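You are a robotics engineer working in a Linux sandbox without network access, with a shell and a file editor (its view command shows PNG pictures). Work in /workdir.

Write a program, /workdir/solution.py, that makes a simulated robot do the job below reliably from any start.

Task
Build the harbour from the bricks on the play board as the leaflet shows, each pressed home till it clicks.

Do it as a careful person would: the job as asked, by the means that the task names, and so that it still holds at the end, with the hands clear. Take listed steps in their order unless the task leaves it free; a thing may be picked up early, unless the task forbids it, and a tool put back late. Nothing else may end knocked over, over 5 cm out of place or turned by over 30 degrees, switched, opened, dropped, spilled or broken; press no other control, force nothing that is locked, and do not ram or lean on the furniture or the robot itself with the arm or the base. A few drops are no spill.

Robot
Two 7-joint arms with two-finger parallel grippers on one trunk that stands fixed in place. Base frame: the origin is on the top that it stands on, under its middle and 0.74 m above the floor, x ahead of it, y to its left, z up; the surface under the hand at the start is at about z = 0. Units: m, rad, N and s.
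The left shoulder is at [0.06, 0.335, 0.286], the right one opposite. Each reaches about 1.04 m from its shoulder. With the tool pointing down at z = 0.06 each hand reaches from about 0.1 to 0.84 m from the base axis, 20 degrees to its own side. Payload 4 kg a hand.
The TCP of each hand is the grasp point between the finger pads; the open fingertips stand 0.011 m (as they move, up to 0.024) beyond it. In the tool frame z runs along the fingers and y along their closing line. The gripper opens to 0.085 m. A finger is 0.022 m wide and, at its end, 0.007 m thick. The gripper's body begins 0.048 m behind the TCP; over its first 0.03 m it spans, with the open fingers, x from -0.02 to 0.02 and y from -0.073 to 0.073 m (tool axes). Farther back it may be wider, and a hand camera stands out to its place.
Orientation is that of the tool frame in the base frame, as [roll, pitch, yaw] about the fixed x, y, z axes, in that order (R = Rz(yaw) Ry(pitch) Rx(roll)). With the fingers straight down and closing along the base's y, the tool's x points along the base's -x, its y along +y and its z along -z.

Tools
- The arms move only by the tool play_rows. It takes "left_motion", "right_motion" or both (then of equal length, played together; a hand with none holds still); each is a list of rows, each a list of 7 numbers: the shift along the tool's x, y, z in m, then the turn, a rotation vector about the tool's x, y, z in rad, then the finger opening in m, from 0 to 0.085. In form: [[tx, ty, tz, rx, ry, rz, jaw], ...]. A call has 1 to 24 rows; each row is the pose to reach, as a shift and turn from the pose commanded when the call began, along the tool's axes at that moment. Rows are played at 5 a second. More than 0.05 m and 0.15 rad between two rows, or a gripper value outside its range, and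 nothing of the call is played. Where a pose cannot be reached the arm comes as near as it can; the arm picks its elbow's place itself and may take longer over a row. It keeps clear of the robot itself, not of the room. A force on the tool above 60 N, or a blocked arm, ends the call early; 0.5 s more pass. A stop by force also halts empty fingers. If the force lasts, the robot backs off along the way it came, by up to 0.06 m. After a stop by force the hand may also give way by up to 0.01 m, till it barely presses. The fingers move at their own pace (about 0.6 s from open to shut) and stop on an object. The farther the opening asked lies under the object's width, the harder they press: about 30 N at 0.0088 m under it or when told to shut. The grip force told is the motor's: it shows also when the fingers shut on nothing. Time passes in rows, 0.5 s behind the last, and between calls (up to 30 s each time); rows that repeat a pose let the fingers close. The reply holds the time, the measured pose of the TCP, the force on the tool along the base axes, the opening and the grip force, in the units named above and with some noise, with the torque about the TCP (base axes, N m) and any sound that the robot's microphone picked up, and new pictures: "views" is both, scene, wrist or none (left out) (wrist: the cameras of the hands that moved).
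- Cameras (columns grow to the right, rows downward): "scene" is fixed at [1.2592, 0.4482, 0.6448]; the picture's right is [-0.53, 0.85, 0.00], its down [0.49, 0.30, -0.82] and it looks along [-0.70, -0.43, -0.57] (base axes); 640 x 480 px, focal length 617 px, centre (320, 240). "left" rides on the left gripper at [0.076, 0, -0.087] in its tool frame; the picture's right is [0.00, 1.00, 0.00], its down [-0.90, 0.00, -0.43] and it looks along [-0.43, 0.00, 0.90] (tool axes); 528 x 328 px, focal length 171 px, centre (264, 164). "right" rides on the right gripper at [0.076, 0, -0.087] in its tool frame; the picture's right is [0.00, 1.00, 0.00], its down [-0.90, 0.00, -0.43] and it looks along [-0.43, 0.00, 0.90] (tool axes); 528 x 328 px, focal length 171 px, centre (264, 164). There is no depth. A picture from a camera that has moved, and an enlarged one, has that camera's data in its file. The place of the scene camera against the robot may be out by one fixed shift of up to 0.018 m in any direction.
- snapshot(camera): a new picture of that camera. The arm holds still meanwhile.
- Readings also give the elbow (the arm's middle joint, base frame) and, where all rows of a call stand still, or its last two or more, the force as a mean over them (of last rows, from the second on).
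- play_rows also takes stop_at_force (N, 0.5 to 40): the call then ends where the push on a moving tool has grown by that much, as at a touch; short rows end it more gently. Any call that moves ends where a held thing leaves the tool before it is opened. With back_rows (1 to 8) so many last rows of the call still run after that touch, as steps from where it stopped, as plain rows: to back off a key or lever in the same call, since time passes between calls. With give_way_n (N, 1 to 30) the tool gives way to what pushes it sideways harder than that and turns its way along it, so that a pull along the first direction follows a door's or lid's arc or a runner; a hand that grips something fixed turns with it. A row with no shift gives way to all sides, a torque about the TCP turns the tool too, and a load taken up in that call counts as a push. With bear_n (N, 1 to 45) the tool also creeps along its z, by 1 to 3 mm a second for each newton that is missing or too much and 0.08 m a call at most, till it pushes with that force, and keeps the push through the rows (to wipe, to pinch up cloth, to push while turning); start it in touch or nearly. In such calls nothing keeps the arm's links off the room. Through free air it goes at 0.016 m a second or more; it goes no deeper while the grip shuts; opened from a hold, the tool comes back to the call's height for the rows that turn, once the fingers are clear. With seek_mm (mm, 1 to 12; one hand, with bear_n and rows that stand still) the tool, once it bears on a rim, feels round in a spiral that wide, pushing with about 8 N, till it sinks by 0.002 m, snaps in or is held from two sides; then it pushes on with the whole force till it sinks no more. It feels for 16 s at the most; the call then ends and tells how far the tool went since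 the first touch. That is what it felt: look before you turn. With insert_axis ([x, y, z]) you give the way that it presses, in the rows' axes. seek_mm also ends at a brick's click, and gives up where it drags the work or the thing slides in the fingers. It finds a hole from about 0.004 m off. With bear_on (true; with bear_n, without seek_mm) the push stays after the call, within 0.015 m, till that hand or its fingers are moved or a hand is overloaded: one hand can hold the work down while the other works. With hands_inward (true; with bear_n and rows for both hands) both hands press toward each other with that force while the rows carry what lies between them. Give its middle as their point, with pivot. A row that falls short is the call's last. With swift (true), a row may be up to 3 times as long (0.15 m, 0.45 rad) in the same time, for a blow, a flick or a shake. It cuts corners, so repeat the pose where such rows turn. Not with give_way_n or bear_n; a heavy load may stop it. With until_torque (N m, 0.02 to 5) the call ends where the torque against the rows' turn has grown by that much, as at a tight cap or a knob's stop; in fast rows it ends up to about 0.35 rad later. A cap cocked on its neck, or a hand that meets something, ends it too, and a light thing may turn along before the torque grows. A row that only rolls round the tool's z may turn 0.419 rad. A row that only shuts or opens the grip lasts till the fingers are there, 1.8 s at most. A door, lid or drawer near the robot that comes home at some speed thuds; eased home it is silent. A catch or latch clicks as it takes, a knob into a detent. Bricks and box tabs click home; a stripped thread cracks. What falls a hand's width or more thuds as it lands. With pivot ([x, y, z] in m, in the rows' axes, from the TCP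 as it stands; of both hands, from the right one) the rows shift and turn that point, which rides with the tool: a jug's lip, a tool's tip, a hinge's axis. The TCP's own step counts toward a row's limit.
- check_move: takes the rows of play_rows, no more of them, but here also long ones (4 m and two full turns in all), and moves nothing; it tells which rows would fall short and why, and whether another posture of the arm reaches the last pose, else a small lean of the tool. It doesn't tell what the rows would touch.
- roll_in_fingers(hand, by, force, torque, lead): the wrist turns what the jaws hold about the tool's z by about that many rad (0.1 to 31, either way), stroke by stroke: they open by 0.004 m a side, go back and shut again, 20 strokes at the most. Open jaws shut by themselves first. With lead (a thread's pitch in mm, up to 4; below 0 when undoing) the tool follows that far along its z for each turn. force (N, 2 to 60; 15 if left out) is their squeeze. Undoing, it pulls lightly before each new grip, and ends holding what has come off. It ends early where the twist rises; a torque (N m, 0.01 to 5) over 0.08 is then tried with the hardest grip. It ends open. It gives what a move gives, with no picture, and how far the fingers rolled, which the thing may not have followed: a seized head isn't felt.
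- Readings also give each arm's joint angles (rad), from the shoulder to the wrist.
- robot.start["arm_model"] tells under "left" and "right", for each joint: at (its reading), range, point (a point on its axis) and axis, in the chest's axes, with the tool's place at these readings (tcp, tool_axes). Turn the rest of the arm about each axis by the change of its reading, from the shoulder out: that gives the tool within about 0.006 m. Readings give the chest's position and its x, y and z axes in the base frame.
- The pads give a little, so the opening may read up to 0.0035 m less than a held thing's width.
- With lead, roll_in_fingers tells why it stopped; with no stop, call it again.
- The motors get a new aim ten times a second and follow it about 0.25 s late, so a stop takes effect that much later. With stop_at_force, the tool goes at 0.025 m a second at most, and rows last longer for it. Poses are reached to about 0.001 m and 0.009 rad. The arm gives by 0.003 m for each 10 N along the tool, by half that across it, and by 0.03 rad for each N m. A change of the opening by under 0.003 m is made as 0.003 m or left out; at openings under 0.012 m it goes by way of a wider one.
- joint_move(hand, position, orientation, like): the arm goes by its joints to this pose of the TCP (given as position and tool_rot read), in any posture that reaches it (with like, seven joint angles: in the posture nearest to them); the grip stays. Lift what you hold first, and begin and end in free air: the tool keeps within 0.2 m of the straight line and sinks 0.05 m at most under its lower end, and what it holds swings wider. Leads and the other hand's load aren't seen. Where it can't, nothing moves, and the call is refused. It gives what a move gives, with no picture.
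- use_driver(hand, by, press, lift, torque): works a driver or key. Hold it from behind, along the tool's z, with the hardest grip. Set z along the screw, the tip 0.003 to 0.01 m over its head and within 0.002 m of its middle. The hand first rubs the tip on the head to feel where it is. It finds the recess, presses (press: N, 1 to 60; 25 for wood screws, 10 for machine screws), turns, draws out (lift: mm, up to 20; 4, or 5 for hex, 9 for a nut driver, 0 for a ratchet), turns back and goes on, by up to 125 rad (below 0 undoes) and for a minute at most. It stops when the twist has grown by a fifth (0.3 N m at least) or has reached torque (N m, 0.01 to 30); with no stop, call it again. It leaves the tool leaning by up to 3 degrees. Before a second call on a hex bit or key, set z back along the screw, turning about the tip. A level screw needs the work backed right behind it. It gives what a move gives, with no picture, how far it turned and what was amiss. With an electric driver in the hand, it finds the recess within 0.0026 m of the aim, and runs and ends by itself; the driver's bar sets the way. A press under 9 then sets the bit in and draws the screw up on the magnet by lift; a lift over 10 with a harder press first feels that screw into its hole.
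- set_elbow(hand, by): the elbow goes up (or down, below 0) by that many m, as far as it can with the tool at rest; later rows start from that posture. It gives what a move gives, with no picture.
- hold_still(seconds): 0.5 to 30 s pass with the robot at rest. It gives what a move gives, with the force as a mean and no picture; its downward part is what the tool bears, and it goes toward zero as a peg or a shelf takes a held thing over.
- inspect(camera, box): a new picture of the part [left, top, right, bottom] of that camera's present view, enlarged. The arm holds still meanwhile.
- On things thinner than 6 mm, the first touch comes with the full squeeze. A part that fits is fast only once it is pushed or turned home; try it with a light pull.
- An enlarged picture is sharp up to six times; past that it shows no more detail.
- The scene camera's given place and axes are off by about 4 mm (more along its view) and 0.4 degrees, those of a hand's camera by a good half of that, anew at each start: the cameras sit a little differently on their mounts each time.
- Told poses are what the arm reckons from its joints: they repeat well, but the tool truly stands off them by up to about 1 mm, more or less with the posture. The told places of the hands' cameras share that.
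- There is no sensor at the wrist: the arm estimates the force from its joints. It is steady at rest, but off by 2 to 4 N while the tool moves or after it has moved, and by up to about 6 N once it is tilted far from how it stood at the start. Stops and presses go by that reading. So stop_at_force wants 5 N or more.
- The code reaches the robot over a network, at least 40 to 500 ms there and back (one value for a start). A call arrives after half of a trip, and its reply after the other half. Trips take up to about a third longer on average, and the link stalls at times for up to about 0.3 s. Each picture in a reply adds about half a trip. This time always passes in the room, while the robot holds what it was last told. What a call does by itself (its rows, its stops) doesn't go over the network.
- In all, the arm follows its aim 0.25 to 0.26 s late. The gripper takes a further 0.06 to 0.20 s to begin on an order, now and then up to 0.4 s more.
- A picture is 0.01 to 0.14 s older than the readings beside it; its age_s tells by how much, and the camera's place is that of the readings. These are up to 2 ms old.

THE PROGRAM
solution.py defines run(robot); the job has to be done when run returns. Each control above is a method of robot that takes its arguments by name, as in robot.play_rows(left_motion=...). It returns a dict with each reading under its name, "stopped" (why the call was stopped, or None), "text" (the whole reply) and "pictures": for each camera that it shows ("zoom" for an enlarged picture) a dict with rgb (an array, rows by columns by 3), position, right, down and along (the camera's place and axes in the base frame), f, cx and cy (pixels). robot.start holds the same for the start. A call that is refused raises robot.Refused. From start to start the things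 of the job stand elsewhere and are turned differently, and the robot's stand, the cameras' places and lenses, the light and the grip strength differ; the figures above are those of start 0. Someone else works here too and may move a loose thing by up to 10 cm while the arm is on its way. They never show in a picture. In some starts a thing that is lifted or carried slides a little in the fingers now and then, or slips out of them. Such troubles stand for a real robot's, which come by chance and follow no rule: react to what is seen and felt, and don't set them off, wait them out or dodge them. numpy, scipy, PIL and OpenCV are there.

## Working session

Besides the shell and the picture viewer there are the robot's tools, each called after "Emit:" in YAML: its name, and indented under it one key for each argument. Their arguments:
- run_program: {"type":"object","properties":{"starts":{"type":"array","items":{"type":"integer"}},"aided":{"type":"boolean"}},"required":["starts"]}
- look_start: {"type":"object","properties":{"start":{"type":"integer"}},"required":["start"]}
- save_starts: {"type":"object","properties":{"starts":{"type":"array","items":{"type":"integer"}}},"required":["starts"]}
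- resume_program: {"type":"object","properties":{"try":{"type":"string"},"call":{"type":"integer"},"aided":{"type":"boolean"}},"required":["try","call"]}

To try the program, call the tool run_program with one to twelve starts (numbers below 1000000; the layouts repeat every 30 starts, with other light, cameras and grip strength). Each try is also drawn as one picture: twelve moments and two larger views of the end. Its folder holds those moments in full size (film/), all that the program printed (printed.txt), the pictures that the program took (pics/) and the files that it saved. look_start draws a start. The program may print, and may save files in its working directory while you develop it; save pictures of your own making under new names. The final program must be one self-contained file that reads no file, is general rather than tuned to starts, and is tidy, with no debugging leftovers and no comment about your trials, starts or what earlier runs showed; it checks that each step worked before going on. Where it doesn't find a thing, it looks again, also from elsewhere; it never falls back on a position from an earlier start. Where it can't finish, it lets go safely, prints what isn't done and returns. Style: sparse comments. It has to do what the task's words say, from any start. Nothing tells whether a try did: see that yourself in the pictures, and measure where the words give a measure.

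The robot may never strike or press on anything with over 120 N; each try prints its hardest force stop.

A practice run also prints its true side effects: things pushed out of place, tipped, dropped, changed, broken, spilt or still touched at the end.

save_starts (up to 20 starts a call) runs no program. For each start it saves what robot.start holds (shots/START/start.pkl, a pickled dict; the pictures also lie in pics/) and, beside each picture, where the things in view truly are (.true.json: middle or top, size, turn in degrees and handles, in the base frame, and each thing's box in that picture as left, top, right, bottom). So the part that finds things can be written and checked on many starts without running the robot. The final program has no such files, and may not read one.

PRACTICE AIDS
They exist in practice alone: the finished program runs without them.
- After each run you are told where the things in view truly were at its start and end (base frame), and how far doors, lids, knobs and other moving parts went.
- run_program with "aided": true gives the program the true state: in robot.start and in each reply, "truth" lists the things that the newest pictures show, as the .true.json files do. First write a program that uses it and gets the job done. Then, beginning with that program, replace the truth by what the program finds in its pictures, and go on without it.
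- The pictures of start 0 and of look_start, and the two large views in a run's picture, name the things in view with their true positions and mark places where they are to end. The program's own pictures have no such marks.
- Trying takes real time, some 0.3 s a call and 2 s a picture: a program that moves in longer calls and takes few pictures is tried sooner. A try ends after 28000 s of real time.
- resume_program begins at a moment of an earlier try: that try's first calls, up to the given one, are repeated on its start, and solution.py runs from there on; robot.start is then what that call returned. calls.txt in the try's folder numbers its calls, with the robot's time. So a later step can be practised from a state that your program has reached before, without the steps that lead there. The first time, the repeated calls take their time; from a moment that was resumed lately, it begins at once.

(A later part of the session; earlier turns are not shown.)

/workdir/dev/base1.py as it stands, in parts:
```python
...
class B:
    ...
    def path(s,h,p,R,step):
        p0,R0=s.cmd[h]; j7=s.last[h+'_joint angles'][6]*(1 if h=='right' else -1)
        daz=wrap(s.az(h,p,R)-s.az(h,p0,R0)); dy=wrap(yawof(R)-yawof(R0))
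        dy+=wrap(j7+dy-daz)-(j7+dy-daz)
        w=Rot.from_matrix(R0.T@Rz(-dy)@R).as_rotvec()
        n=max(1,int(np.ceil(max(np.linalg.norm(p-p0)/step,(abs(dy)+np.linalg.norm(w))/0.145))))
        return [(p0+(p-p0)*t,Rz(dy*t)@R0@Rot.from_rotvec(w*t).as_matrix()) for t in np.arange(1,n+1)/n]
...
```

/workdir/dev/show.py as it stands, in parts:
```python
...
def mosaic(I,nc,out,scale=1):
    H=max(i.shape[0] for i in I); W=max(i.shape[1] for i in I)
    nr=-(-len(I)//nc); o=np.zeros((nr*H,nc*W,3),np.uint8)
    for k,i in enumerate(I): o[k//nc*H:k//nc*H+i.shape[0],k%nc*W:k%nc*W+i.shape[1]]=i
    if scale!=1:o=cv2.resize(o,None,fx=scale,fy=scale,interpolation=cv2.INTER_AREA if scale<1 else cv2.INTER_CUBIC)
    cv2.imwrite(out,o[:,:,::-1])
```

```bash
cd /workdir && cat src/a_geom.py src/b_vision.py
```

```text
"""Builds the brick harbour of the leaflet with two arms and their hand cameras."""
from dataclasses import dataclass
from functools import lru_cache
from itertools import product

import cv2
import numpy as np
from numpy.lib.stride_tricks import sliding_window_view
from scipy.spatial import ConvexHull
from scipy.spatial.transform import Rotation

MM = 0.001
DEG = np.pi / 180
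X, Y, Z = np.eye(3)
PITCH = 16 * MM
COURSE = 19.2 * MM
THIN = 6.4 * MM
STUD_HEIGHT = 4.4 * MM
STUD_RADIUS = 4.7 * MM
HOLE_RADIUS = 3.2 * MM
SLOPE_LIP = 5 * MM
BOARD_TOP = 9 * MM


# ---------------------------------------------------------------- geometry

def unit(v):
    return v / (np.linalg.norm(v, axis=-1, keepdims=True) + 1e-12)


def wrap(a):
    return (a + np.pi) % (2 * np.pi) - np.pi


def turn(vector):
    return cv2.Rodrigues(np.asarray(vector, float))[0]


def rotvec(R):
    return Rotation.from_matrix(R[:3, :3]).as_rotvec()


def frame(R=None, p=(0, 0, 0)):
    T = np.eye(4)
    if R is not None:
        T[:3, :3] = R
    T[:3, 3] = p
    return T


def inverse(T):
    return frame(T[:3, :3].T, -T[:3, :3].T @ T[:3, 3])


def apply(T, points):
    return np.asarray(points) @ T[:3, :3].T + T[:3, 3]


def shifted(T, by):
    return frame(T[:3, :3], T[:3, 3] + by)


def pointing_down(yaw):
    return turn(yaw * Z) @ np.diag([1.0, -1, -1])


def heading(T):
    return np.arctan2(T[1, 0], T[0, 0])


def tilt(T):
    return np.arccos(np.clip(T[2, 2], -1, 1))


def box(*spans):
    return np.array(list(product(*spans)), float)


def circle(n):
    a = (np.arange(n) + 0.5) * 2 * np.pi / n
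    return np.c_[np.cos(a), np.sin(a), np.zeros(n)]


class Solid:
    """A convex body."""

    def __init__(self, corners, planes=None):
        self.corners = corners
        if planes is None:
            planes = ConvexHull(corners).equations
            planes = planes[np.unique(planes.round(5) + 0.0, axis=0, return_index=True)[1]]
        self.planes = planes

    def moved(self, T):
        return Solid(apply(T, self.corners), self.planes @ inverse(T))

    def distance(self, points):
        return (points @ self.planes[:, :3].T + self.planes[:, 3]).max(-1)

    def hides(self, points, eye, grow):
        a = points @ self.planes[:, :3].T + self.planes[:, 3] - grow
        b = self.planes[:, :3] @ eye + self.planes[:, 3] - grow
        t = a / (a - b + 1e-15)
        enter = np.where(a > 0, np.where(b > 0, 2, t), 0).max(1)
        return enter < np.where((b > 0) & (a <= 0), t, 1).min(1)


# ---------------------------------------------------------------- shapes

EDGE, SMOOTH, RIM, HOLE = range(4)


class Model:
    """Solids and studs, with samples of their edges: point, direction, both face normals, kind, length."""

    def __init__(self, solids, studs, samples):
        self.solids, self.studs, self.samples = solids, studs, samples
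        self.corners = np.vstack([s.corners for s in solids])
        self.centre = (self.corners.min(0) + self.corners.max(0)) / 2
        self.radius = np.linalg.norm(self.corners - self.centre, axis=1).max()
        tips = studs[:, None] + STUD_RADIUS * circle(8) + STUD_HEIGHT * Z
        self.outline = np.vstack([self.corners, tips.reshape(-1, 3)])

    def moved(self, T):
        s = self.samples.copy()
        s[:, :12] = (s[:, :12].reshape(-1, 4, 3) @ T[:3, :3].T).reshape(-1, 12)
        s[:, :3] += T[:3, 3]
        return Model([b.moved(T) for b in self.solids], apply(T, self.studs), s)

    def seen_from(self, eye):
        """The samples in sight, and which of them lie on the silhouette."""
        s = self.samples
        ray = unit(eye - s[:, :3])
        a, b, kind = (ray * s[:, 6:9]).sum(1), (ray * s[:, 9:12]).sum(1), s[:, 12]
        contour = a * b < 0
        keep = np.where(kind == HOLE, a > 0.3, np.where(kind == SMOOTH, contour, np.maximum(a, b) > 0))
        if len(self.solids) > 1 or eye[2] < self.corners[:, 2].max():
            for solid in self.solids:
                keep[keep] = ~solid.hides(s[keep, :3], eye, -0.3 * MM)
        body = np.flatnonzero(keep & (kind <= SMOOTH))
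        if len(self.studs) and len(body):
            start = s[body, None, :3] - self.studs
            way = (eye - s[body, :3])[:, None]
            ends = np.stack([-start[..., 2], STUD_HEIGHT - start[..., 2]]) / (way[..., 2] + 1e-12)
            low, high = ends.min(0).clip(0, 1), ends.max(0).clip(0, 1)
            t = (-(start * way)[..., :2].sum(-1) / ((way[..., :2] ** 2).sum(-1) + 1e-12)).clip(low, high)
            miss = np.linalg.norm((start + t[..., None] * way)[..., :2], axis=-1)
            keep[body] = ~((miss < STUD_RADIUS) & (high > low)).any(1)
        return s[keep], (contour & (kind <= SMOOTH))[keep]


def edge_samples(solid, spacing):
    on = np.abs(solid.corners @ solid.planes[:, :3].T + solid.planes[:, 3]) < 1e-6
    rows = []
    for i, j in zip(*np.nonzero(np.triu(on.astype(int) @ on.T >= 2, 1))):
        a, b = solid.corners[[i, j]]
        n1, n2 = solid.planes[on[i] & on[j]][:2, :3]
        length = np.linalg.norm(b - a)
        count = max(1, round(length / spacing))
        for t in (np.arange(count) + 0.5) / count:
            rows.append([*(a + t * (b - a)), *unit(b - a), *n1, *n2, SMOOTH if n1 @ n2 > 0.95 else EDGE,
                         length / count])
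    return np.array(rows)


def stud_samples(studs, count):
    rows = []
    for stud, out in product(studs, circle(count)):
        along = [-out[1], out[0], 0]
        for radius, kind, share in ((STUD_RADIUS, RIM, 0.5), (HOLE_RADIUS, HOLE, 1.5)):
            rows.append([*(stud + STUD_HEIGHT * Z + radius * out), *along, *Z, *out, kind,
                         share * 2 * np.pi * radius / count])
    return np.array(rows).reshape(-1, 14)


# studs along x, studs along y, height, quarter turns after which it looks the same
SHAPES = {'2x4': (4, 2, COURSE, 2), '2x6': (6, 2, COURSE, 2), '2x2': (2, 2, COURSE, 1),
          'round': (2, 2, COURSE, 1), 'slope': (2, 2, COURSE, 4), 'plate': (2, 2, THIN, 1),
          'base': (12, 8, THIN, 2)}


@lru_cache(None)
def model_of(shape):
    """Origin in the middle of the underside; a slope falls towards +x."""
    nx, ny, height, _ = SHAPES[shape]
    a, b = nx * PITCH / 2 - 0.1 * MM, ny * PITCH / 2 - 0.1 * MM
    studs = box((np.arange(nx) - (nx - 1) / 2) * PITCH, (np.arange(ny) - (ny - 1) / 2) * PITCH, [height])
    corners = box((-a, a), (-b, b), (0, height))
    if shape == 'round':
        corners = np.vstack([a * circle(32), a * circle(32) + height * Z])
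    elif shape == 'slope':
        corners = np.vstack([box((-a, a), (-b, b), [0]), box((-a, 0), (-b, b), [height]),
                             box([a], (-b, b), [SLOPE_LIP])])
        studs = studs[studs[:, 0] < 0]
    solid = Solid(corners)
    fine = shape != 'base'
    return Model([solid], studs, np.vstack([edge_samples(solid, (2.5 if fine else 3) * MM),
                                            stud_samples(studs, 12 if fine else 8)]))


def assembly(parts):
    """One model of several (shape, pose) parts, without the studs that are covered."""
    models = [model_of(shape).moved(T) for shape, T in parts]
    solids = [m.solids[0] for m in models]
    samples = np.vstack([m.samples for m in models])
    studs = np.vstack([m.studs for m in models])
    for solid in solids:
        studs = studs[solid.distance(studs + 2 * MM * Z) > 0]
    return Model(solids, studs, samples)


# ---------------------------------------------------------------- pictures

WOOD = np.array([0.90, 0.80, 0.60])


class View:
    """A picture with its camera; usable marks the pixels that show the room."""

    def __init__(self, rgb, pose, f, centre, usable=None):
        self.rgb, self.pose, self.f, self.centre = rgb, pose, f, np.asarray(centre, float)
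        self.eye = pose[:3, 3]
        self.size = np.array(rgb.shape[1::-1])
        self.usable = np.ones(rgb.shape[:2], np.uint8) if usable is None else usable
        self.cache = {}

    @staticmethod
    def of(picture):
        u, _, vt = np.linalg.svd(np.stack([picture[k] for k in ('right', 'down', 'along')], 1))
        return View(picture['rgb'].astype(np.float32) / 255, frame(u @ vt, picture['position']),
                    picture['f'], (picture['cx'] - 0.5, picture['cy'] - 0.5))

    def project(self, points):
        q = (np.asarray(points) - self.eye) @ self.pose[:3, :3]
        return self.centre + self.f * q[..., :2] / np.maximum(q[..., 2:], 1e-3)

    def at_height(self, pixels, z):
        q = (np.asarray(pixels, float) - self.centre) / self.f
        ray = q @ self.pose[:3, :2].T + self.pose[:3, 2]
        return self.eye + ray * (z - self.eye[2]) / np.minimum(ray[..., 2:], -1e-3)

    def shows(self, points):
        uv = np.rint(self.project(points)).astype(int)
        inside = ((uv >= 0) & (uv < self.size)).all(-1)
        uv = uv.clip(0, self.size - 1)
        return inside & (self.usable[uv[..., 1], uv[..., 0]] > 0)

    def sample(self, image, pixels):
        uv = np.atleast_2d(pixels).astype(np.float32)
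        out = cv2.remap(image, uv if uv.ndim == 3 else uv[None], None, cv2.INTER_LINEAR,
                        borderMode=cv2.BORDER_REPLICATE)
        return out if uv.ndim == 3 else out[0]

    def mask_of(self, points, grow=0):
        mask = np.zeros(self.rgb.shape[:2], np.uint8)
        hull = cv2.convexHull(np.rint(self.project(points).clip(-9000, 9000)).astype(np.int32))
        cv2.fillConvexPoly(mask, hull, 1)
        if grow:
            cv2.polylines(mask, [hull], True, 1, 2 * int(grow) + 1)
        return mask

    def hide(self, solids, grow=2):
        for solid in solids:
            self.usable = self.usable & (1 - self.mask_of(solid.corners, grow))

    def pixel_size(self, point):
        return ((point - self.eye) @ self.pose[:3, 2]) / self.f

    def crop(self, point, radius, pixel):
        """What a camera in the same place would see when aimed at the point, at the given pixel size."""
        along = unit(point - self.eye)
        right = unit(np.cross(self.pose[:3, 1], along))
        R = np.stack([right, np.cross(along, right), along], 1)
        f, half = np.linalg.norm(point - self.eye) / pixel, int(radius / pixel)
        source = np.array([[self.f, 0, self.centre[0]], [0, self.f, self.centre[1]], [0, 0, 1]])
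        H = source @ self.pose[:3, :3].T @ R @ np.linalg.inv([[f, 0, half], [0, f, half], [0, 0, 1]])
        shrink = pixel / self.pixel_size(point)
        rgb = cv2.GaussianBlur(self.rgb, (0, 0), 0.4 * shrink) if shrink > 1.3 else self.rgb
        size = (2 * half + 1, 2 * half + 1)
        rgb = cv2.warpPerspective(rgb, H, size, flags=cv2.INTER_CUBIC | cv2.WARP_INVERSE_MAP,
                                  borderMode=cv2.BORDER_REPLICATE)
        usable = cv2.warpPerspective(self.usable, H, size, flags=cv2.INTER_NEAREST | cv2.WARP_INVERSE_MAP)
        return View(rgb.clip(0, 2), frame(R, self.eye), f, (half, half), usable)

    def balance(self, where):
        """The gain that gives the wood within the mask its usual colour, or None."""
        rgb = self.rgb[(where & self.usable) > 0][::3]
        if len(rgb) < 200:
            return None
        hue, saturation, value = cv2.cvtColor(rgb[None], cv2.COLOR_RGB2HSV)[0].T
        wood = (hue > 25) & (hue < 70) & (saturation > 0.12) & (saturation < 0.55) & (value > 0.4)
        if wood.sum() < 200:
            return None
        wood &= value >= np.percentile(value[wood], 30)
        return (WOOD / np.median(rgb[wood], 0)).astype(np.float32)

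    def tones(self, blur=0.8):
        if blur not in self.cache:
            self.cache[blur] = np.log(cv2.GaussianBlur(self.rgb, (0, 0), blur) + 0.25)
        return self.cache[blur]

    def colour(self, name):
        if 'colours' not in self.cache:
            rgb = cv2.GaussianBlur(self.rgb, (0, 0), 0.9)
            log = np.log(rgb + 0.04)
            a, b, value = log[..., 0] - log[..., 1], log[..., 2] - log[..., 1], rgb.max(-1)
            angle = np.arctan2(-b, a) / DEG
            neutral = np.hypot(a - 0.01, b + 0.02) < 0.125
            self.cache['colours'] = {
                'blue': (b > 0.15) & (a < 0) & (b - a > 0.25),
                'red': (a > 0.25) & (np.abs(angle) < 24),
                'orange': (a > 0.33) & (angle >= 24) & (angle < 60) & (value > 0.4),
                'yellow': (a > 0.1) & (b < -0.55) & (angle >= 60) & (value > 0.4),
                'green': (a < -0.33) & (b < -0.15),
                'black': (value < 0.36) & (np.abs(a) < 0.3) & (b > -0.5) & (b < 0.15) | neutral & (value < 0.46),
                'grey': neutral & (value > 0.33) & (value < 0.85),
                'white': neutral & (value > 0.6),
                'wood': (a > 0) & (a < 0.25) & (b < -0.15) & (b > -0.5) & (value > 0.45),
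                'mat': (a < -0.07) & (a > -0.35) & (b < -0.08) & (b > -0.4) & (value > 0.25)}
        return self.cache['colours'][name].astype(np.uint8) & self.usable


# ---------------------------------------------------------------- fitting a model to a picture

class Edges:
    """The edge samples of a model that a view can see."""

    def __init__(self, view, model, T, blockers=()):
        samples, contour = model.seen_from(apply(inverse(T), view.eye))
        points = apply(T, samples[:, :3])
        keep = view.shows(points)
        for solid in blockers:
            keep[keep] = ~solid.hides(points[keep], view.eye, 0.7 * MM)
        self.view, self.share = view, samples[keep, 13].sum() / (samples[:, 13].sum() + 1e-9)
        self.samples, self.contour = samples[keep], contour[keep]
        self.hole = self.samples[:, 12] == HOLE
        self.place(T)

    def place(self, T):
        s = self.samples
        self.points = apply(T, s[:, :3])
        self.pixels = self.view.project(self.points)
        step = self.view.project(apply(T, s[:, :3] + 0.1 * MM * s[:, 3:6])) - self.pixels
        self.normal = unit(step)[:, ::-1] * (1, -1)
        outward = np.where(self.hole[:, None], s[:, 9:12], s[:, 6:9] + s[:, 9:12])
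        out = self.view.project(apply(T, s[:, :3] + 0.1 * MM * outward)) - self.pixels
        self.normal *= np.where((out * self.normal).sum(1) < 0, -1, 1)[:, None]
        seen = np.linalg.norm(step, axis=1) * self.view.pixel_size(self.points) / (0.1 * MM)
        self.length = s[:, 13] * seen.clip(0, 1)

    def measure(self, reach):
        """For each sample the offset to the likeliest edge across it, in pixels, and how clear that edge is."""
        view, count = self.view, int(np.ceil(reach)) + 2
        steps = np.arange(-count, count + 1.0)
        line = self.pixels[:, None] + steps[:, None] * self.normal[:, None]
        side = self.normal[:, None, ::-1] * (1, -1)
        tones = view.tones(0.8 if reach < 5 else 1.3)
        left, right = view.sample(tones, line + side), view.sample(tones, line - side)
        profile = (left + right + view.sample(tones, line)) / 3
        slope = (profile[:, 2:] - profile[:, :-2]) / 2
        strength = np.where(self.hole[:, None], slope.sum(-1).clip(0) / np.sqrt(3), np.linalg.norm(slope, axis=-1))
        across = np.linalg.norm(left - right, axis=-1)[:, 2:-2] / 2
        before, here, after = strength[:, :-2], strength[:, 1:-1], strength[:, 2:]
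        offset = steps[2:-2] + (0.5 * (before - after) / np.minimum(before - 2 * here + after, -1e-6)).clip(-0.5, 0.5)
        clear = ((here ** 2 - across ** 2) / (here ** 2 + 0.018 ** 2)).clip(0) * (here >= before) * (here >= after)
        best = (clear * here ** 0.3 * np.exp(-0.5 * (offset / reach) ** 2)).argmax(1)
        rows = np.arange(len(best))
        return offset[rows, best], clear[rows, best]


@dataclass
class Fit:
    pose: np.ndarray
    support: float = 0.0
    length: float = 0.0
    holes: float = 0.0
    share: float = 0.0

    @property
    def evidence(self):
        return (self.support - 0.35) * self.length


def spread(shift, angle, axes=None):
    """The weight of a prior with these standard deviations along and about the given axes."""
    R = np.eye(3) if axes is None else axes[:3, :3]
    weight = np.zeros((6, 6))
    weight[:3, :3] = R @ np.diag(np.broadcast_to(angle, 3) ** -2.0) @ R.T
    weight[3:, 3:] = R @ np.diag(np.broadcast_to(shift, 3) ** -2.0) @ R.T
    return weight


def refine(views, model, T, prior, reaches, blockers=(), anchor=None):
    """Moves the model from T until its edges lie on those of the pictures."""
    anchor = T if anchor is None else anchor
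    for k, reach in enumerate(reaches):
        if k % 3 == 0:
            seen = [e for e in (Edges(v, model, T, blockers) for v in views) if len(e.samples) > 8]
            if not seen:
                return Fit(T)
        centre = apply(T, model.centre)
        rows, offsets, weights = [], [], []
        for edges in seen:
            edges.place(T)
            view = edges.view
            offset, clear = edges.measure(reach)
            q = (edges.points - view.eye) @ view.pose[:3, :3]
            gradient = np.c_[edges.normal, -(edges.normal * q[:, :2]).sum(1) / q[:, 2]] * view.f / q[:, 2:]
            gradient = gradient @ view.pose[:3, :3].T
            rows.append(np.c_[np.cross(edges.points - centre, gradient), gradient])
            offsets.append(offset)
            weights.append(clear * edges.length / (2.5 * MM))
        J, offset, weight = np.vstack(rows), np.concatenate(offsets), np.concatenate(weights)
        away = np.r_[rotvec(T[:3, :3] @ anchor[:3, :3].T), centre - apply(anchor, model.centre)]
        step, scale = np.zeros(6), 0.35 * reach + 0.2
        for widen in (2, 1, 1):
            w = weight / (1 + ((offset - J @ step) / (widen * scale)) ** 2) ** 2 / scale ** 2 / 4
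            step = np.linalg.solve(J.T @ (J * w[:, None]) + prior, J.T @ (w * offset) - prior @ away)
        R = turn(step[:3])
        T = frame(R, centre + step[3:] - R @ centre) @ T
    return judge(views, model, T, blockers)


def judge(views, model, T, blockers=()):
    seen = [e for e in (Edges(v, model, T, blockers) for v in views) if len(e.samples) > 8]
    if not seen:
        return Fit(T)
    hit = []
    for edges in seen:
        offset, clear = edges.measure(2)
        slack = max(0.9, 0.4 * MM / edges.view.pixel_size(edges.points.mean(0)))
        hit.append(clear * np.exp(-0.5 * (offset / slack) ** 2))
    hit, length, hole = (np.concatenate(v) for v in (hit, [e.length for e in seen], [e.hole for e in seen]))
    holes = float(hit[hole].mean()) if hole.any() else 0.0
    return Fit(T, float(hit @ length / length.sum()), float(length.sum()), holes, max(e.share for e in seen))


class Matcher:
    """Slides models over a view and tells where their edges agree best with it."""

    def __init__(self, view, mask, reach):
        tones = view.tones()
        gx, gy = (cv2.Sobel(tones, -1, *d, scale=1 / 8) for d in ((1, 0), (0, 1)))
        xx, yy, xy = (gx * gx).sum(-1), (gy * gy).sum(-1), (gx * gy).sum(-1)
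        lx, ly = gx.mean(-1), gy.mean(-1)
        soft = cv2.GaussianBlur(mask.astype(np.float32), (0, 0), 2)
        maps = [(xx - yy) / (xx + yy + 0.03 ** 2), 2 * xy / (xx + yy + 0.03 ** 2),
                lx / np.sqrt(lx ** 2 + ly ** 2 + 0.02 ** 2), ly / np.sqrt(lx ** 2 + ly ** 2 + 0.02 ** 2),
                cv2.Sobel(soft, -1, 1, 0, scale=-0.5), cv2.Sobel(soft, -1, 0, 1, scale=-0.5)]
        maps = np.stack([np.pad(cv2.GaussianBlur(m, (0, 0), 0.7) * view.usable, reach) for m in maps])
        self.view, self.reach = view, reach
        self.windows = sliding_window_view(maps, (2 * reach + 1, 2 * reach + 1), axis=(1, 2))

    def best(self, model, T, blockers=()):
        edges = Edges(self.view, model, T, blockers)
        if len(edges.samples) < 8:
            return -np.inf, T
        u, v = np.rint(edges.pixels).astype(int).T
        nx, ny = edges.normal.T
        total = np.zeros(self.windows.shape[-2:], np.float32)
        parts = ((~edges.hole, 0, nx * nx - ny * ny, 2 * nx * ny), (edges.hole, 2, nx, ny), (edges.contour, 4, nx, ny))
        for pick, layer, first, second in parts:
            for k, factor in enumerate((first, second)):
                total += np.tensordot((factor * edges.length)[pick].astype(np.float32),
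                                      self.windows[layer + k, v[pick], u[pick]], 1)
        dv, du = np.array(np.unravel_index(total.argmax(), total.shape)) - self.reach
        move = self.view.pose[:3, :2] @ (du, dv) * self.view.pixel_size(apply(T, model.centre))
        return total.max() - 0.25 * edges.length.sum(), shifted(T, move)
```

```bash
cd /workdir && cat dev/base1.py dev/board0.py dev/show.py dev/fit1.py; cat solution.py | tail -150
```

```text
import numpy as np, cv2, pickle, time
from scipy.spatial.transform import Rotation as Rot
np.set_printoptions(precision=4,suppress=True,linewidth=160)
def Rz(a): return Rot.from_euler('z',a).as_matrix()
def down(yaw): return Rz(yaw)@np.diag([1.,-1,-1])
def wrap(a): return (a+np.pi)%(2*np.pi)-np.pi
SH={'left':np.array([0.06,0.33,0.286]),'right':np.array([0.06,-0.33,0.286])}
def yawof(R): return np.arctan2(R[1,0]+R[0,1],R[0,0]-R[1,1])
def project(pic,P):
    d=np.asarray(P)-pic['position']; z=d@pic['along']
    return np.stack([pic['cx']+pic['f']*(d@pic['right'])/z,pic['cy']+pic['f']*(d@pic['down'])/z],-1),z
class B:
    def __init__(s,robot):
        s.r=robot; s.last=robot.start; s.jaw={h:min(0.085,robot.start[h+'_opening']) for h in SH}; s.log=[]
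        s.cmd={h:s.pose(h) for h in SH}; s.quiet=False
    def pose(s,h):
        return np.array(s.last[h+'_position']),Rot.from_euler('xyz',s.last[h+'_tool_rot']).as_matrix()
    def call(s,name,**k):
        r=getattr(s.r,name)(**k)
        if 'left_position' in r: s.last=r
        return r
    def az(s,h,p,R):
        w=p-0.31*R[:,2]-SH[h]; return np.arctan2(w[1],w[0])
    def path(s,h,p,R,step):
        p0,R0=s.cmd[h]; j7=s.last[h+'_joint angles'][6]*(1 if h=='right' else -1)
        daz=wrap(s.az(h,p,R)-s.az(h,p0,R0)); dy=wrap(yawof(R)-yawof(R0))
        dy+=wrap(j7+dy-daz)-(j7+dy-daz)
        w=Rot.from_matrix(R0.T@Rz(-dy)@R).as_rotvec()
        n=max(1,int(np.ceil(max(np.linalg.norm(p-p0)/step,(abs(dy)+np.linalg.norm(w))/0.145))))
        return [(p0+(p-p0)*t,Rz(dy*t)@R0@Rot.from_rotvec(w*t).as_matrix()) for t in np.arange(1,n+1)/n]
    def play(s,paths,**k):
        n=max(len(v) for v in paths.values())
        paths={h:v+[v[-1]]*(n-len(v)) for h,v in paths.items()}
        m=int(np.ceil(n/np.ceil(n/21)))
        for i in range(0,n,m):
            a={}
            for h,v in paths.items():
                p0,R0=s.cmd[h]
                a[h+'_motion']=[[*map(float,R0.T@(p-p0)),*map(float,Rot.from_matrix(R0.T@R).as_rotvec()),s.jaw[h]] for p,R in v[i:i+m]]
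            kk=dict(k)
            if i+m<n: kk.pop('views',None)
            r=s.call('play_rows',**a,**kk)
            for h,v in paths.items(): s.cmd[h]=s.pose(h) if r['stopped'] else v[i:i+m][-1]
            if r['stopped']: print('STOP',r['stopped']); break
        for h in paths:
            p1,R1=s.pose(h); p,R=paths[h][-1]
            if not s.quiet: print('go',h,r['clock'],'err',((p1-p)*1000).round(1),'rot',(1000*Rot.from_matrix(R1@R.T).as_rotvec()).round(0),'F',r[h+'_contact_force'],'open',r[h+'_opening'],r[h+'_finger_force'],'j',r[h+'_joint angles'],extra(r))
        return r
    def go(s,h,p,R=None,jaw=None,step=0.045,hold=0,**k):
        if R is None:R=s.cmd[h][1]
        if jaw is not None: s.jaw[h]=jaw
        P=s.path(h,np.array(p,float),R,step)
        return s.play({h:P+[P[-1]]*hold},**k)
    def zoom(s,cam,pic,P,mag):
        (u,v),_=project(pic,P)
        H,W=pic['rgb'].shape[:2]; w=W/mag; hh=H/mag
        l=int(np.clip(u-w/2,0,W-w)); t=int(np.clip(v-hh/2,0,H-hh))
        return s.r.inspect(camera=cam,box=[l,t,l+int(w),t+int(round(hh))])
def extra(r):
    return [l for l in r['text'].split('\n') if not l.startswith(('left_','right_','chest','left joints','right joints','clock'))]
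def tr(r,n=1):
    return [(t['name'][:9],t['centre'],t['yaw'],t['tilt'],t['foot_top_z']) for t in r['truth'][:n]]
import pickle,cv2,numpy as np,json
def project(pic,P):
    d=np.asarray(P)-pic['position']; z=d@pic['along']
    return np.stack([pic['cx']+pic['f']*(d@pic['right'])/z,pic['cy']+pic['f']*(d@pic['down'])/z],-1),z
def ortho(pic,x0,y0,nx,ny,res,z):
    X,Y=np.meshgrid(x0+res*np.arange(nx),y0+res*np.arange(ny))
    uv,d=project(pic,np.stack([X,Y,np.full_like(X,z)],-1))
    uv[d<0.02]=-99
    return cv2.remap(pic['rgb'],(uv[...,0]-.5).astype(np.float32),(uv[...,1]-.5).astype(np.float32),cv2.INTER_LINEAR)
def find(pic):
    res=0.003;x0,y0=-0.3,-1.0
    o=ortho(pic,x0,y0,480,700,res,0.009)
    f=cv2.GaussianBlur(o,(0,0),1).astype(float)+4
    L=np.log(f); rg=L[...,0]-L[...,1]; bg=L[...,2]-L[...,1]
    blue=((bg>0.3)&(bg-rg>0.45)).astype(np.uint8)
    blue=cv2.morphologyEx(blue,cv2.MORPH_CLOSE,np.ones((3,3)))
    n,lab,st,cen=cv2.connectedComponentsWithStats(blue)
    k=1+np.argmax(st[1:,4]); plate=(lab==k).astype(np.uint8)
    ring=(cv2.dilate(plate,np.ones((21,21)))>0)&(cv2.dilate(plate,np.ones((7,7)))==0)&(rg>0)
    ref=np.median(f[ring],0); r0=np.log(ref)
    m=((np.abs(rg-(r0[0]-r0[1]))<0.09)&(np.abs(bg-(r0[2]-r0[1]))<0.17)&(L[...,1]>r0[1]-0.35)).astype(np.uint8)
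    m=cv2.morphologyEx(m|plate,cv2.MORPH_OPEN,np.ones((3,3)))
    m=cv2.morphologyEx(m|cv2.dilate(plate,np.ones((3,3))),cv2.MORPH_OPEN,cv2.getStructuringElement(cv2.MORPH_ELLIPSE,(9,9)))
    n,lab=cv2.connectedComponents(m); b=lab==np.bincount(lab[plate>0]).argmax()
    rect=cv2.minAreaRect(np.argwhere(b)[:,::-1].astype(np.float32))
    return o,rect,ref,st[k,4]*res*res,np.array([x0,y0])+res*cen[k],np.array([x0,y0])+res*np.array(rect[0])
I=[]
for s in range(30):
    d=pickle.load(open(f'/workdir/shots/{s}/start.pkl','rb'))
    o,rect,ref,a,pc,c=find(d['pictures']['scene'])
    print(s,ref.round(),round(a,4),pc.round(3),c.round(3),(np.array(rect[1])*.003).round(3),round(rect[2],1))
    o=o.copy(); cv2.polylines(o,[cv2.boxPoints(rect).astype(int)],True,(255,0,255),1)
    for y in (.33,-.33): cv2.circle(o,(120,int((y+1)/.003)),15,(255,0,0),2)
    cv2.putText(o,str(s),(80,190),0,1,(255,255,0),2)
    I.append(o[150:660,60:400,::-1])
cv2.imwrite('/workdir/v/l.jpg',np.vstack([np.hstack([I[i] for i in r]) for r in ([0,1,3,5,6],[8,16,20,23,27])]))
import sys,pickle,cv2,numpy as np
def mosaic(I,nc,out,scale=1):
    H=max(i.shape[0] for i in I); W=max(i.shape[1] for i in I)
    nr=-(-len(I)//nc); o=np.zeros((nr*H,nc*W,3),np.uint8)
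    for k,i in enumerate(I): o[k//nc*H:k//nc*H+i.shape[0],k%nc*W:k%nc*W+i.shape[1]]=i
    if scale!=1:o=cv2.resize(o,None,fx=scale,fy=scale,interpolation=cv2.INTER_AREA if scale<1 else cv2.INTER_CUBIC)
    cv2.imwrite(out,o[:,:,::-1])
import sys,glob,time; sys.path.insert(0,'dev')
exec(open('src/a_geom.py').read()); exec(open('src/b_vision.py').read())
from show import *
def shape_of(n):
    for k,s in (('base','base'),('round','round'),('slope','slope'),('building plate','plate'),('four','2x4'),('six','2x6'),('two-by-two','2x2')):
        if k in n:return s
def draw(view,model,T,im=None,k=2,bl=()):
    if im is None: im=cv2.resize((view.rgb*255).clip(0,255).astype(np.uint8),None,fx=k,fy=k,interpolation=cv2.INTER_CUBIC)
    e=Edges(view,model,T,bl)
    if len(e.samples)<3: return im
    o,c=e.measure(2)
    for p,oo,cc in zip(e.pixels,o,c):
        cv2.circle(im,tuple(np.rint(((p+.5)*k-.5)*8).astype(int)),8,(0,255,255) if cc>.4 and abs(oo)<1.2 else (255,0,255),-1,cv2.LINE_AA,3)
    return im
if __name__=='__main__':
  I=[]
  for f in sorted(glob.glob('runs/00[78]_*/data.pkl'))[:6]:
    D=pickle.load(open(f,'rb'))
    for p in D['pics']:
        if p['tag']!='close':continue
        v=View.of(p['pic']); 
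        t=min(D['truth'][1:],key=lambda t:np.linalg.norm(v.project(np.array(t['centre']))-v.size/2))
        sh=shape_of(t['name']); m=model_of(sh); c=np.array(t['centre'])
        t0=time.time()
        cr=v.crop(c,m.radius+.02,.8*MM); M=Matcher(cr,cr.colour(t['name'].split()[0]),10)
        H=[]
        for tl in [np.zeros(3)]+list(circle(6)*20*DEG):
            for y in np.arange(0,SHAPES[sh][3]*90,15):
                R=turn(tl)@turn(y*DEG*Z); H.append(M.best(m,frame(R,c-R@m.centre)))
        H.sort(key=lambda h:-h[0]); t1=time.time()
        F=[refine([cr],m,h[1],spread([.01,.01,.005],.3),(4,3,3,2,2,1.5)) for h in H[:4]]
        b=max(F,key=lambda f:f.evidence)
        cr=v.crop(c,m.radius+.008,.3*MM)
        b=refine([cr],m,b.pose,spread([.01,.01,.01],.3),(4,3,3,2,2,1.5,1.5,1.5,1.5))
        print(f[5:16],p['hand'],sh,'%.2f %.2f'%(b.support,b.holes),((apply(b.pose,m.centre+STUD_HEIGHT/2*Z)-c)*1000).round(1),round(tilt(b.pose)/DEG,1),t['tilt'],round(heading(b.pose)/DEG,1),t['yaw'],'%.2f %.2f'%(t1-t0,time.time()-t1))
        I.append(cv2.resize(draw(cr,m,b.pose),(400,400)))
  mosaic(I[:15],5,'v/l.png')
import numpy as np, cv2, pickle, time
from scipy.spatial.transform import Rotation as Rot
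np.set_printoptions(precision=4,suppress=True,linewidth=160)
def Rz(a): return Rot.from_euler('z',a).as_matrix()
def down(yaw): return Rz(yaw)@np.diag([1.,-1,-1])
def wrap(a): return (a+np.pi)%(2*np.pi)-np.pi
SH={'left':np.array([0.06,0.33,0.286]),'right':np.array([0.06,-0.33,0.286])}
def yawof(R): return np.arctan2(R[1,0]+R[0,1],R[0,0]-R[1,1])
def project(pic,P):
    d=np.asarray(P)-pic['position']; z=d@pic['along']
    return np.stack([pic['cx']+pic['f']*(d@pic['right'])/z,pic['cy']+pic['f']*(d@pic['down'])/z],-1),z
class B:
    def __init__(s,robot):
        s.r=robot; s.last=robot.start; s.jaw={h:min(0.085,robot.start[h+'_opening']) for h in SH}; s.log=[]
        s.cmd={h:s.pose(h) for h in SH}; s.quiet=False
    def pose(s,h):
        return np.array(s.last[h+'_position']),Rot.from_euler('xyz',s.last[h+'_tool_rot']).as_matrix()
    def call(s,name,**k):
        r=getattr(s.r,name)(**k)
        if 'left_position' in r: s.last=r
        return r
    def az(s,h,p,R):
        w=p-0.31*R[:,2]-SH[h]; return np.arctan2(w[1],w[0])
    def path(s,h,p,R,step):
        p0,R0=s.cmd[h]; j7=s.last[h+'_joint angles'][6]*(1 if h=='right' else -1)
        daz=wrap(s.az(h,p,R)-s.az(h,p0,R0)); dy=wrap(yawof(R)-yawof(R0))
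        dy+=wrap(j7+dy-daz)-(j7+dy-daz)
        w=Rot.from_matrix(R0.T@Rz(-dy)@R).as_rotvec()
        n=max(1,int(np.ceil(max(np.linalg.norm(p-p0)/step,(abs(dy)+np.linalg.norm(w))/0.145))))
        return [(p0+(p-p0)*t,Rz(dy*t)@R0@Rot.from_rotvec(w*t).as_matrix()) for t in np.arange(1,n+1)/n]
    def play(s,paths,**k):
        n=max(len(v) for v in paths.values())
        paths={h:v+[v[-1]]*(n-len(v)) for h,v in paths.items()}
        m=int(np.ceil(n/np.ceil(n/21)))
        for i in range(0,n,m):
            a={}
            for h,v in paths.items():
                p0,R0=s.cmd[h]
                a[h+'_motion']=[[*map(float,R0.T@(p-p0)),*map(float,Rot.from_matrix(R0.T@R).as_rotvec()),s.jaw[h]] for p,R in v[i:i+m]]
            kk=dict(k)
            if i+m<n: kk.pop('views',None)
            r=s.call('play_rows',**a,**kk)
            for h,v in paths.items(): s.cmd[h]=s.pose(h) if r['stopped'] else v[i:i+m][-1]
            if r['stopped']: print('STOP',r['stopped']); break
        for h in paths:
            p1,R1=s.pose(h); p,R=paths[h][-1]
            if not s.quiet: print('go',h,r['clock'],'err',((p1-p)*1000).round(1),'rot',(1000*Rot.from_matrix(R1@R.T).as_rotvec()).round(0),'F',r[h+'_contact_force'],'open',r[h+'_opening'],r[h+'_finger_force'],'j',r[h+'_joint angles'],extra(r))
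        return r
    def go(s,h,p,R=None,jaw=None,step=0.045,hold=0,**k):
        if R is None:R=s.cmd[h][1]
        if jaw is not None: s.jaw[h]=jaw
        P=s.path(h,np.array(p,float),R,step)
        return s.play({h:P+[P[-1]]*hold},**k)
    def zoom(s,cam,pic,P,mag):
        (u,v),_=project(pic,P)
        H,W=pic['rgb'].shape[:2]; w=W/mag; hh=H/mag
        l=int(np.clip(u-w/2,0,W-w)); t=int(np.clip(v-hh/2,0,H-hh))
        return s.r.inspect(camera=cam,box=[l,t,l+int(w),t+int(round(hh))])
def extra(r):
    return [l for l in r['text'].split('\n') if not l.startswith(('left_','right_','chest','left joints','right joints','clock'))]
def tr(r,n=1):
    return [(t['name'][:9],t['centre'],t['yaw'],t['tilt'],t['foot_top_z']) for t in r['truth'][:n]]
def ortho(pic,x0,y0,nx,ny,res,z):
    X,Y=np.meshgrid(x0+res*np.arange(nx),y0+res*np.arange(ny))
    uv,d=project(pic,np.stack([X,Y,np.full_like(X,z)],-1))
    uv[d<0.02]=-99
    return cv2.remap(pic['rgb'],(uv[...,0]-.5).astype(np.float32),(uv[...,1]-.5).astype(np.float32),cv2.INTER_LINEAR)
def find(pic):
    res=0.003;x0,y0=-0.3,-1.0
    o=ortho(pic,x0,y0,480,700,res,0.009)
    f=cv2.GaussianBlur(o,(0,0),1).astype(float)+4
    L=np.log(f); rg=L[...,0]-L[...,1]; bg=L[...,2]-L[...,1]
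    blue=((bg>0.3)&(bg-rg>0.45)).astype(np.uint8)
    blue=cv2.morphologyEx(blue,cv2.MORPH_CLOSE,np.ones((3,3)))
    n,lab,st,cen=cv2.connectedComponentsWithStats(blue)
    k=1+np.argmax(st[1:,4]); plate=(lab==k).astype(np.uint8)
    ring=(cv2.dilate(plate,np.ones((21,21)))>0)&(cv2.dilate(plate,np.ones((7,7)))==0)&(rg>0)
    ref=np.median(f[ring],0); r0=np.log(ref)
    m=((np.abs(rg-(r0[0]-r0[1]))<0.09)&(np.abs(bg-(r0[2]-r0[1]))<0.17)&(L[...,1]>r0[1]-0.35)).astype(np.uint8)
    m=cv2.morphologyEx(m|plate,cv2.MORPH_OPEN,np.ones((3,3)))
    m=cv2.morphologyEx(m|cv2.dilate(plate,np.ones((3,3))),cv2.MORPH_OPEN,cv2.getStructuringElement(cv2.MORPH_ELLIPSE,(9,9)))
    n,lab=cv2.connectedComponents(m); b=lab==np.bincount(lab[plate>0]).argmax()
    rect=cv2.minAreaRect(np.argwhere(b)[:,::-1].astype(np.float32))
    return o,rect,ref,st[k,4]*res*res,np.array([x0,y0])+res*cen[k],np.array([x0,y0])+res*np.array(rect[0])
def run(robot):
    b=B(robot); t=time.time(); D={'start':robot.start,'pics':[]}
    def keep(tag,h,r):
        p=r['pictures'].get('zoom') or r['pictures'][h]
        D['pics'].append(dict(tag=tag,hand=h,pic=p,pose=b.pose(h),open=b.last[h+'_opening'])); return p
    o,rect,ref,a,pc,c=find(robot.start['pictures']['scene'])
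    ang=np.radians(rect[2]+(90 if rect[1][0]>rect[1][1] else 0)); v=np.array([np.cos(ang),np.sin(ang),0])
    if v[:2]@c<0:v=-v
    u=np.array([-v[1],v[0],0]); c=np.array([*c,0]); D['board']=(c,u,v)
    R=down(np.arctan2(v[1],v[0]))
    for h in SH:
        p,Rr=b.pose(h); keep('pads',h,b.zoom(h,robot.start['pictures'][h],p+Rr@[0.011,0,-0.005],2.3))
    for sgn in (1,-1):
        p=c+sgn*0.21*u-0.01*v+[0,0,0.36]
        h=min(SH,key=lambda h:np.linalg.norm(p-SH[h]))
        g='left' if h=='right' else 'right'
        d=p[:2]-SH[h][:2]; n=np.linalg.norm(d)
        if n>0.58: p[:2]-=d*(1-0.58/n)
        b.jaw[h]=0.085
        park=np.array([0.33,SH[g][1],0.36])
        r=b.play({h:b.path(h,p,R,0.045),g:b.path(g,park,down(0),0.045)},views='wrist')
        pic=keep('wide',h,r)
        keep('half',h,b.zoom(h,pic,c+sgn*0.22*u,2))
        for du in (0.1,0.23,0.36):
            for dv in (-0.12,0,0.12):
                keep('tile',h,b.zoom(h,pic,c+sgn*du*u+dv*v,4.5))
        if sgn==1: 
            robot.inspect(camera=h,box=[110,150,420,328])
    T=[x for x in robot.start['truth'] if 'base' not in x['name']]
    T.sort(key=lambda x:-x['tilt']+np.random.rand()*5)
    T=T[:4]; T.sort(key=lambda x:x['centre'][1])
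    for x in T:
        q=np.array(x['centre']); h=min(SH,key=lambda h:abs(np.linalg.norm((q-SH[h])[:2])-0.45))
        g='left' if h=='right' else 'right'
        dd=q-SH[h]; dd[2]=0; dd/=np.linalg.norm(dd); 
        R=down(np.arctan2(dd[1],dd[0])+np.random.uniform(-.7,.7))
        p=q-0.05*R[:,0]; p[2]=0.2 if (q-c)@u>0.25 else 0.12
        if np.linalg.norm((p-SH[h])[:2])<0.27: continue
        hi=p.copy(); hi[2]=0.28
        up=b.cmd[h][0].copy(); up[2]=max(up[2],0.28)
        park=np.array([0.33,SH[g][1],0.36])
        P=b.path(h,hi,R,0.045); P+=[(hi+(p-hi)*k/4,R) for k in range(1,5)]
        r=b.play({h:P,g:b.path(g,park,down(0),0.045)},views='wrist')
        pic=keep('near',h,r)
        keep('close',h,b.zoom(h,pic,q,3.5))
        b.go(h,hi)
    D['truth']=b.last['truth']
    pickle.dump(D,open('data.pkl','wb'))
    print(time.time()-t); print('-'*3000)
```

View /workdir/start0/pics/000_scene.png

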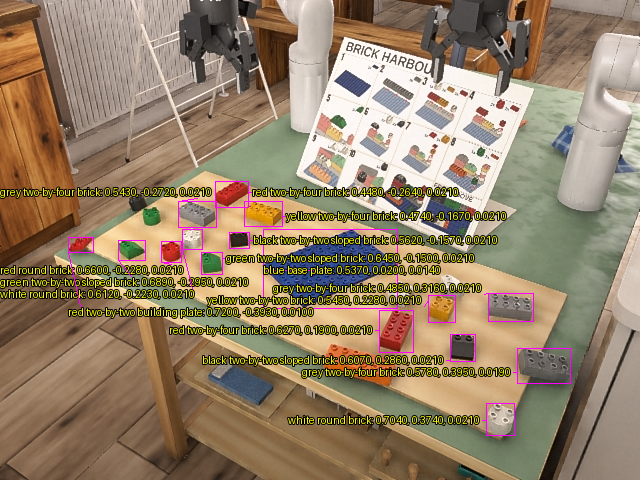

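```bash
cd /workdir && ls runs runs/004_start0/pics runs/006_start8/pics && python3 - <<'E'
import sys; sys.path.insert(0,'dev')
from show import *
D=pickle.load(open('runs/008_start3/data.pkl','rb'))
print([(p['tag'],p['hand']) for p in D['pics']])
mosaic([p['pic']['rgb'] for p in D['pics'] if p['tag'] in('pads','wide','half','near','close')][:12],3,'v/l.png')
print(D['truth'][:3])
E
```

```text
runs:
003_start0
004_start0
005_start0
006_start8
007_start0
007_start27
007_start5
008_start1
008_start11
008_start12
008_start16
008_start2
008_start20
008_start24
008_start26
008_start3
008_start4
008_start6
008_start8

runs/004_start0/pics:
000_left.json
000_left.png
000_right.json
000_right.png
000_scene.json
000_scene.png
001_right.json
001_right.png
002_zoom.json
002_zoom.png
003_zoom.json
003_zoom.png
008_right.json
008_right.png
009_right.json
009_right.png
009_scene.json
009_scene.png
010_zoom.json
010_zoom.png
011_right.json
011_right.png
012_zoom.json
012_zoom.png
016_right.json
016_right.png
017_zoom.json
017_zoom.png
018_right.json
018_right.png
020_zoom.json
020_zoom.png
022_right.json
022_right.png
022_scene.json
022_scene.png
023_zoom.json
023_zoom.png
024_zoom.json
024_zoom.png

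runs/006_start8/pics:
000_left.json
000_left.png
000_right.json
000_right.png
000_scene.json
000_scene.png
018_right.json
018_right.png
018_scene.json
018_scene.png
019_zoom.json
019_zoom.png
020_zoom.json
020_zoom.png
022_zoom.json
022_zoom.png
025_zoom.json
025_zoom.png
026_zoom.json
026_zoom.png
[('pads', 'left'), ('pads', 'right'), ('wide', 'left'), ('half', 'left'), ('tile', 'left'), ('tile', 'left'), ('tile', 'left'), ('tile', 'left'), ('tile', 'left'), ('tile', 'left'), ('tile', 'left'), ('tile', 'left'), ('tile', 'left'), ('wide', 'right'), ('half', 'right'), ('tile', 'right'), ('tile', 'right'), ('tile', 'right'), ('tile', 'right'), ('tile', 'right'), ('tile', 'right'), ('tile', 'right'), ('tile', 'right'), ('tile', 'right'), ('near', 'right'), ('close', 'right'), ('near', 'right'), ('close', 'right'), ('near', 'left'), ('close', 'left'), ('near', 'left'), ('close', 'left')]
[{'name': 'blue base plate', 'centre': [0.633, -0.042, 0.014], 'size': [0.192, 0.128, 0.011], 'yaw': -11.0, 'tilt': 0, 'foot_top_z': [0.009, 0.02]}, {'name': 'grey two-by-four brick', 'centre': [0.478, 0.123, 0.021], 'size': [0.064, 0.032, 0.023], 'yaw': -175.0, 'tilt': 0, 'foot_top_z': [0.009, 0.032]}, {'name': 'grey two-by-four brick', 'centre': [0.623, -0.275, 0.021], 'size': [0.064, 0.032, 0.023], 'yaw': -15.0, 'tilt': 0, 'foot_top_z': [0.009, 0.032]}]
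```

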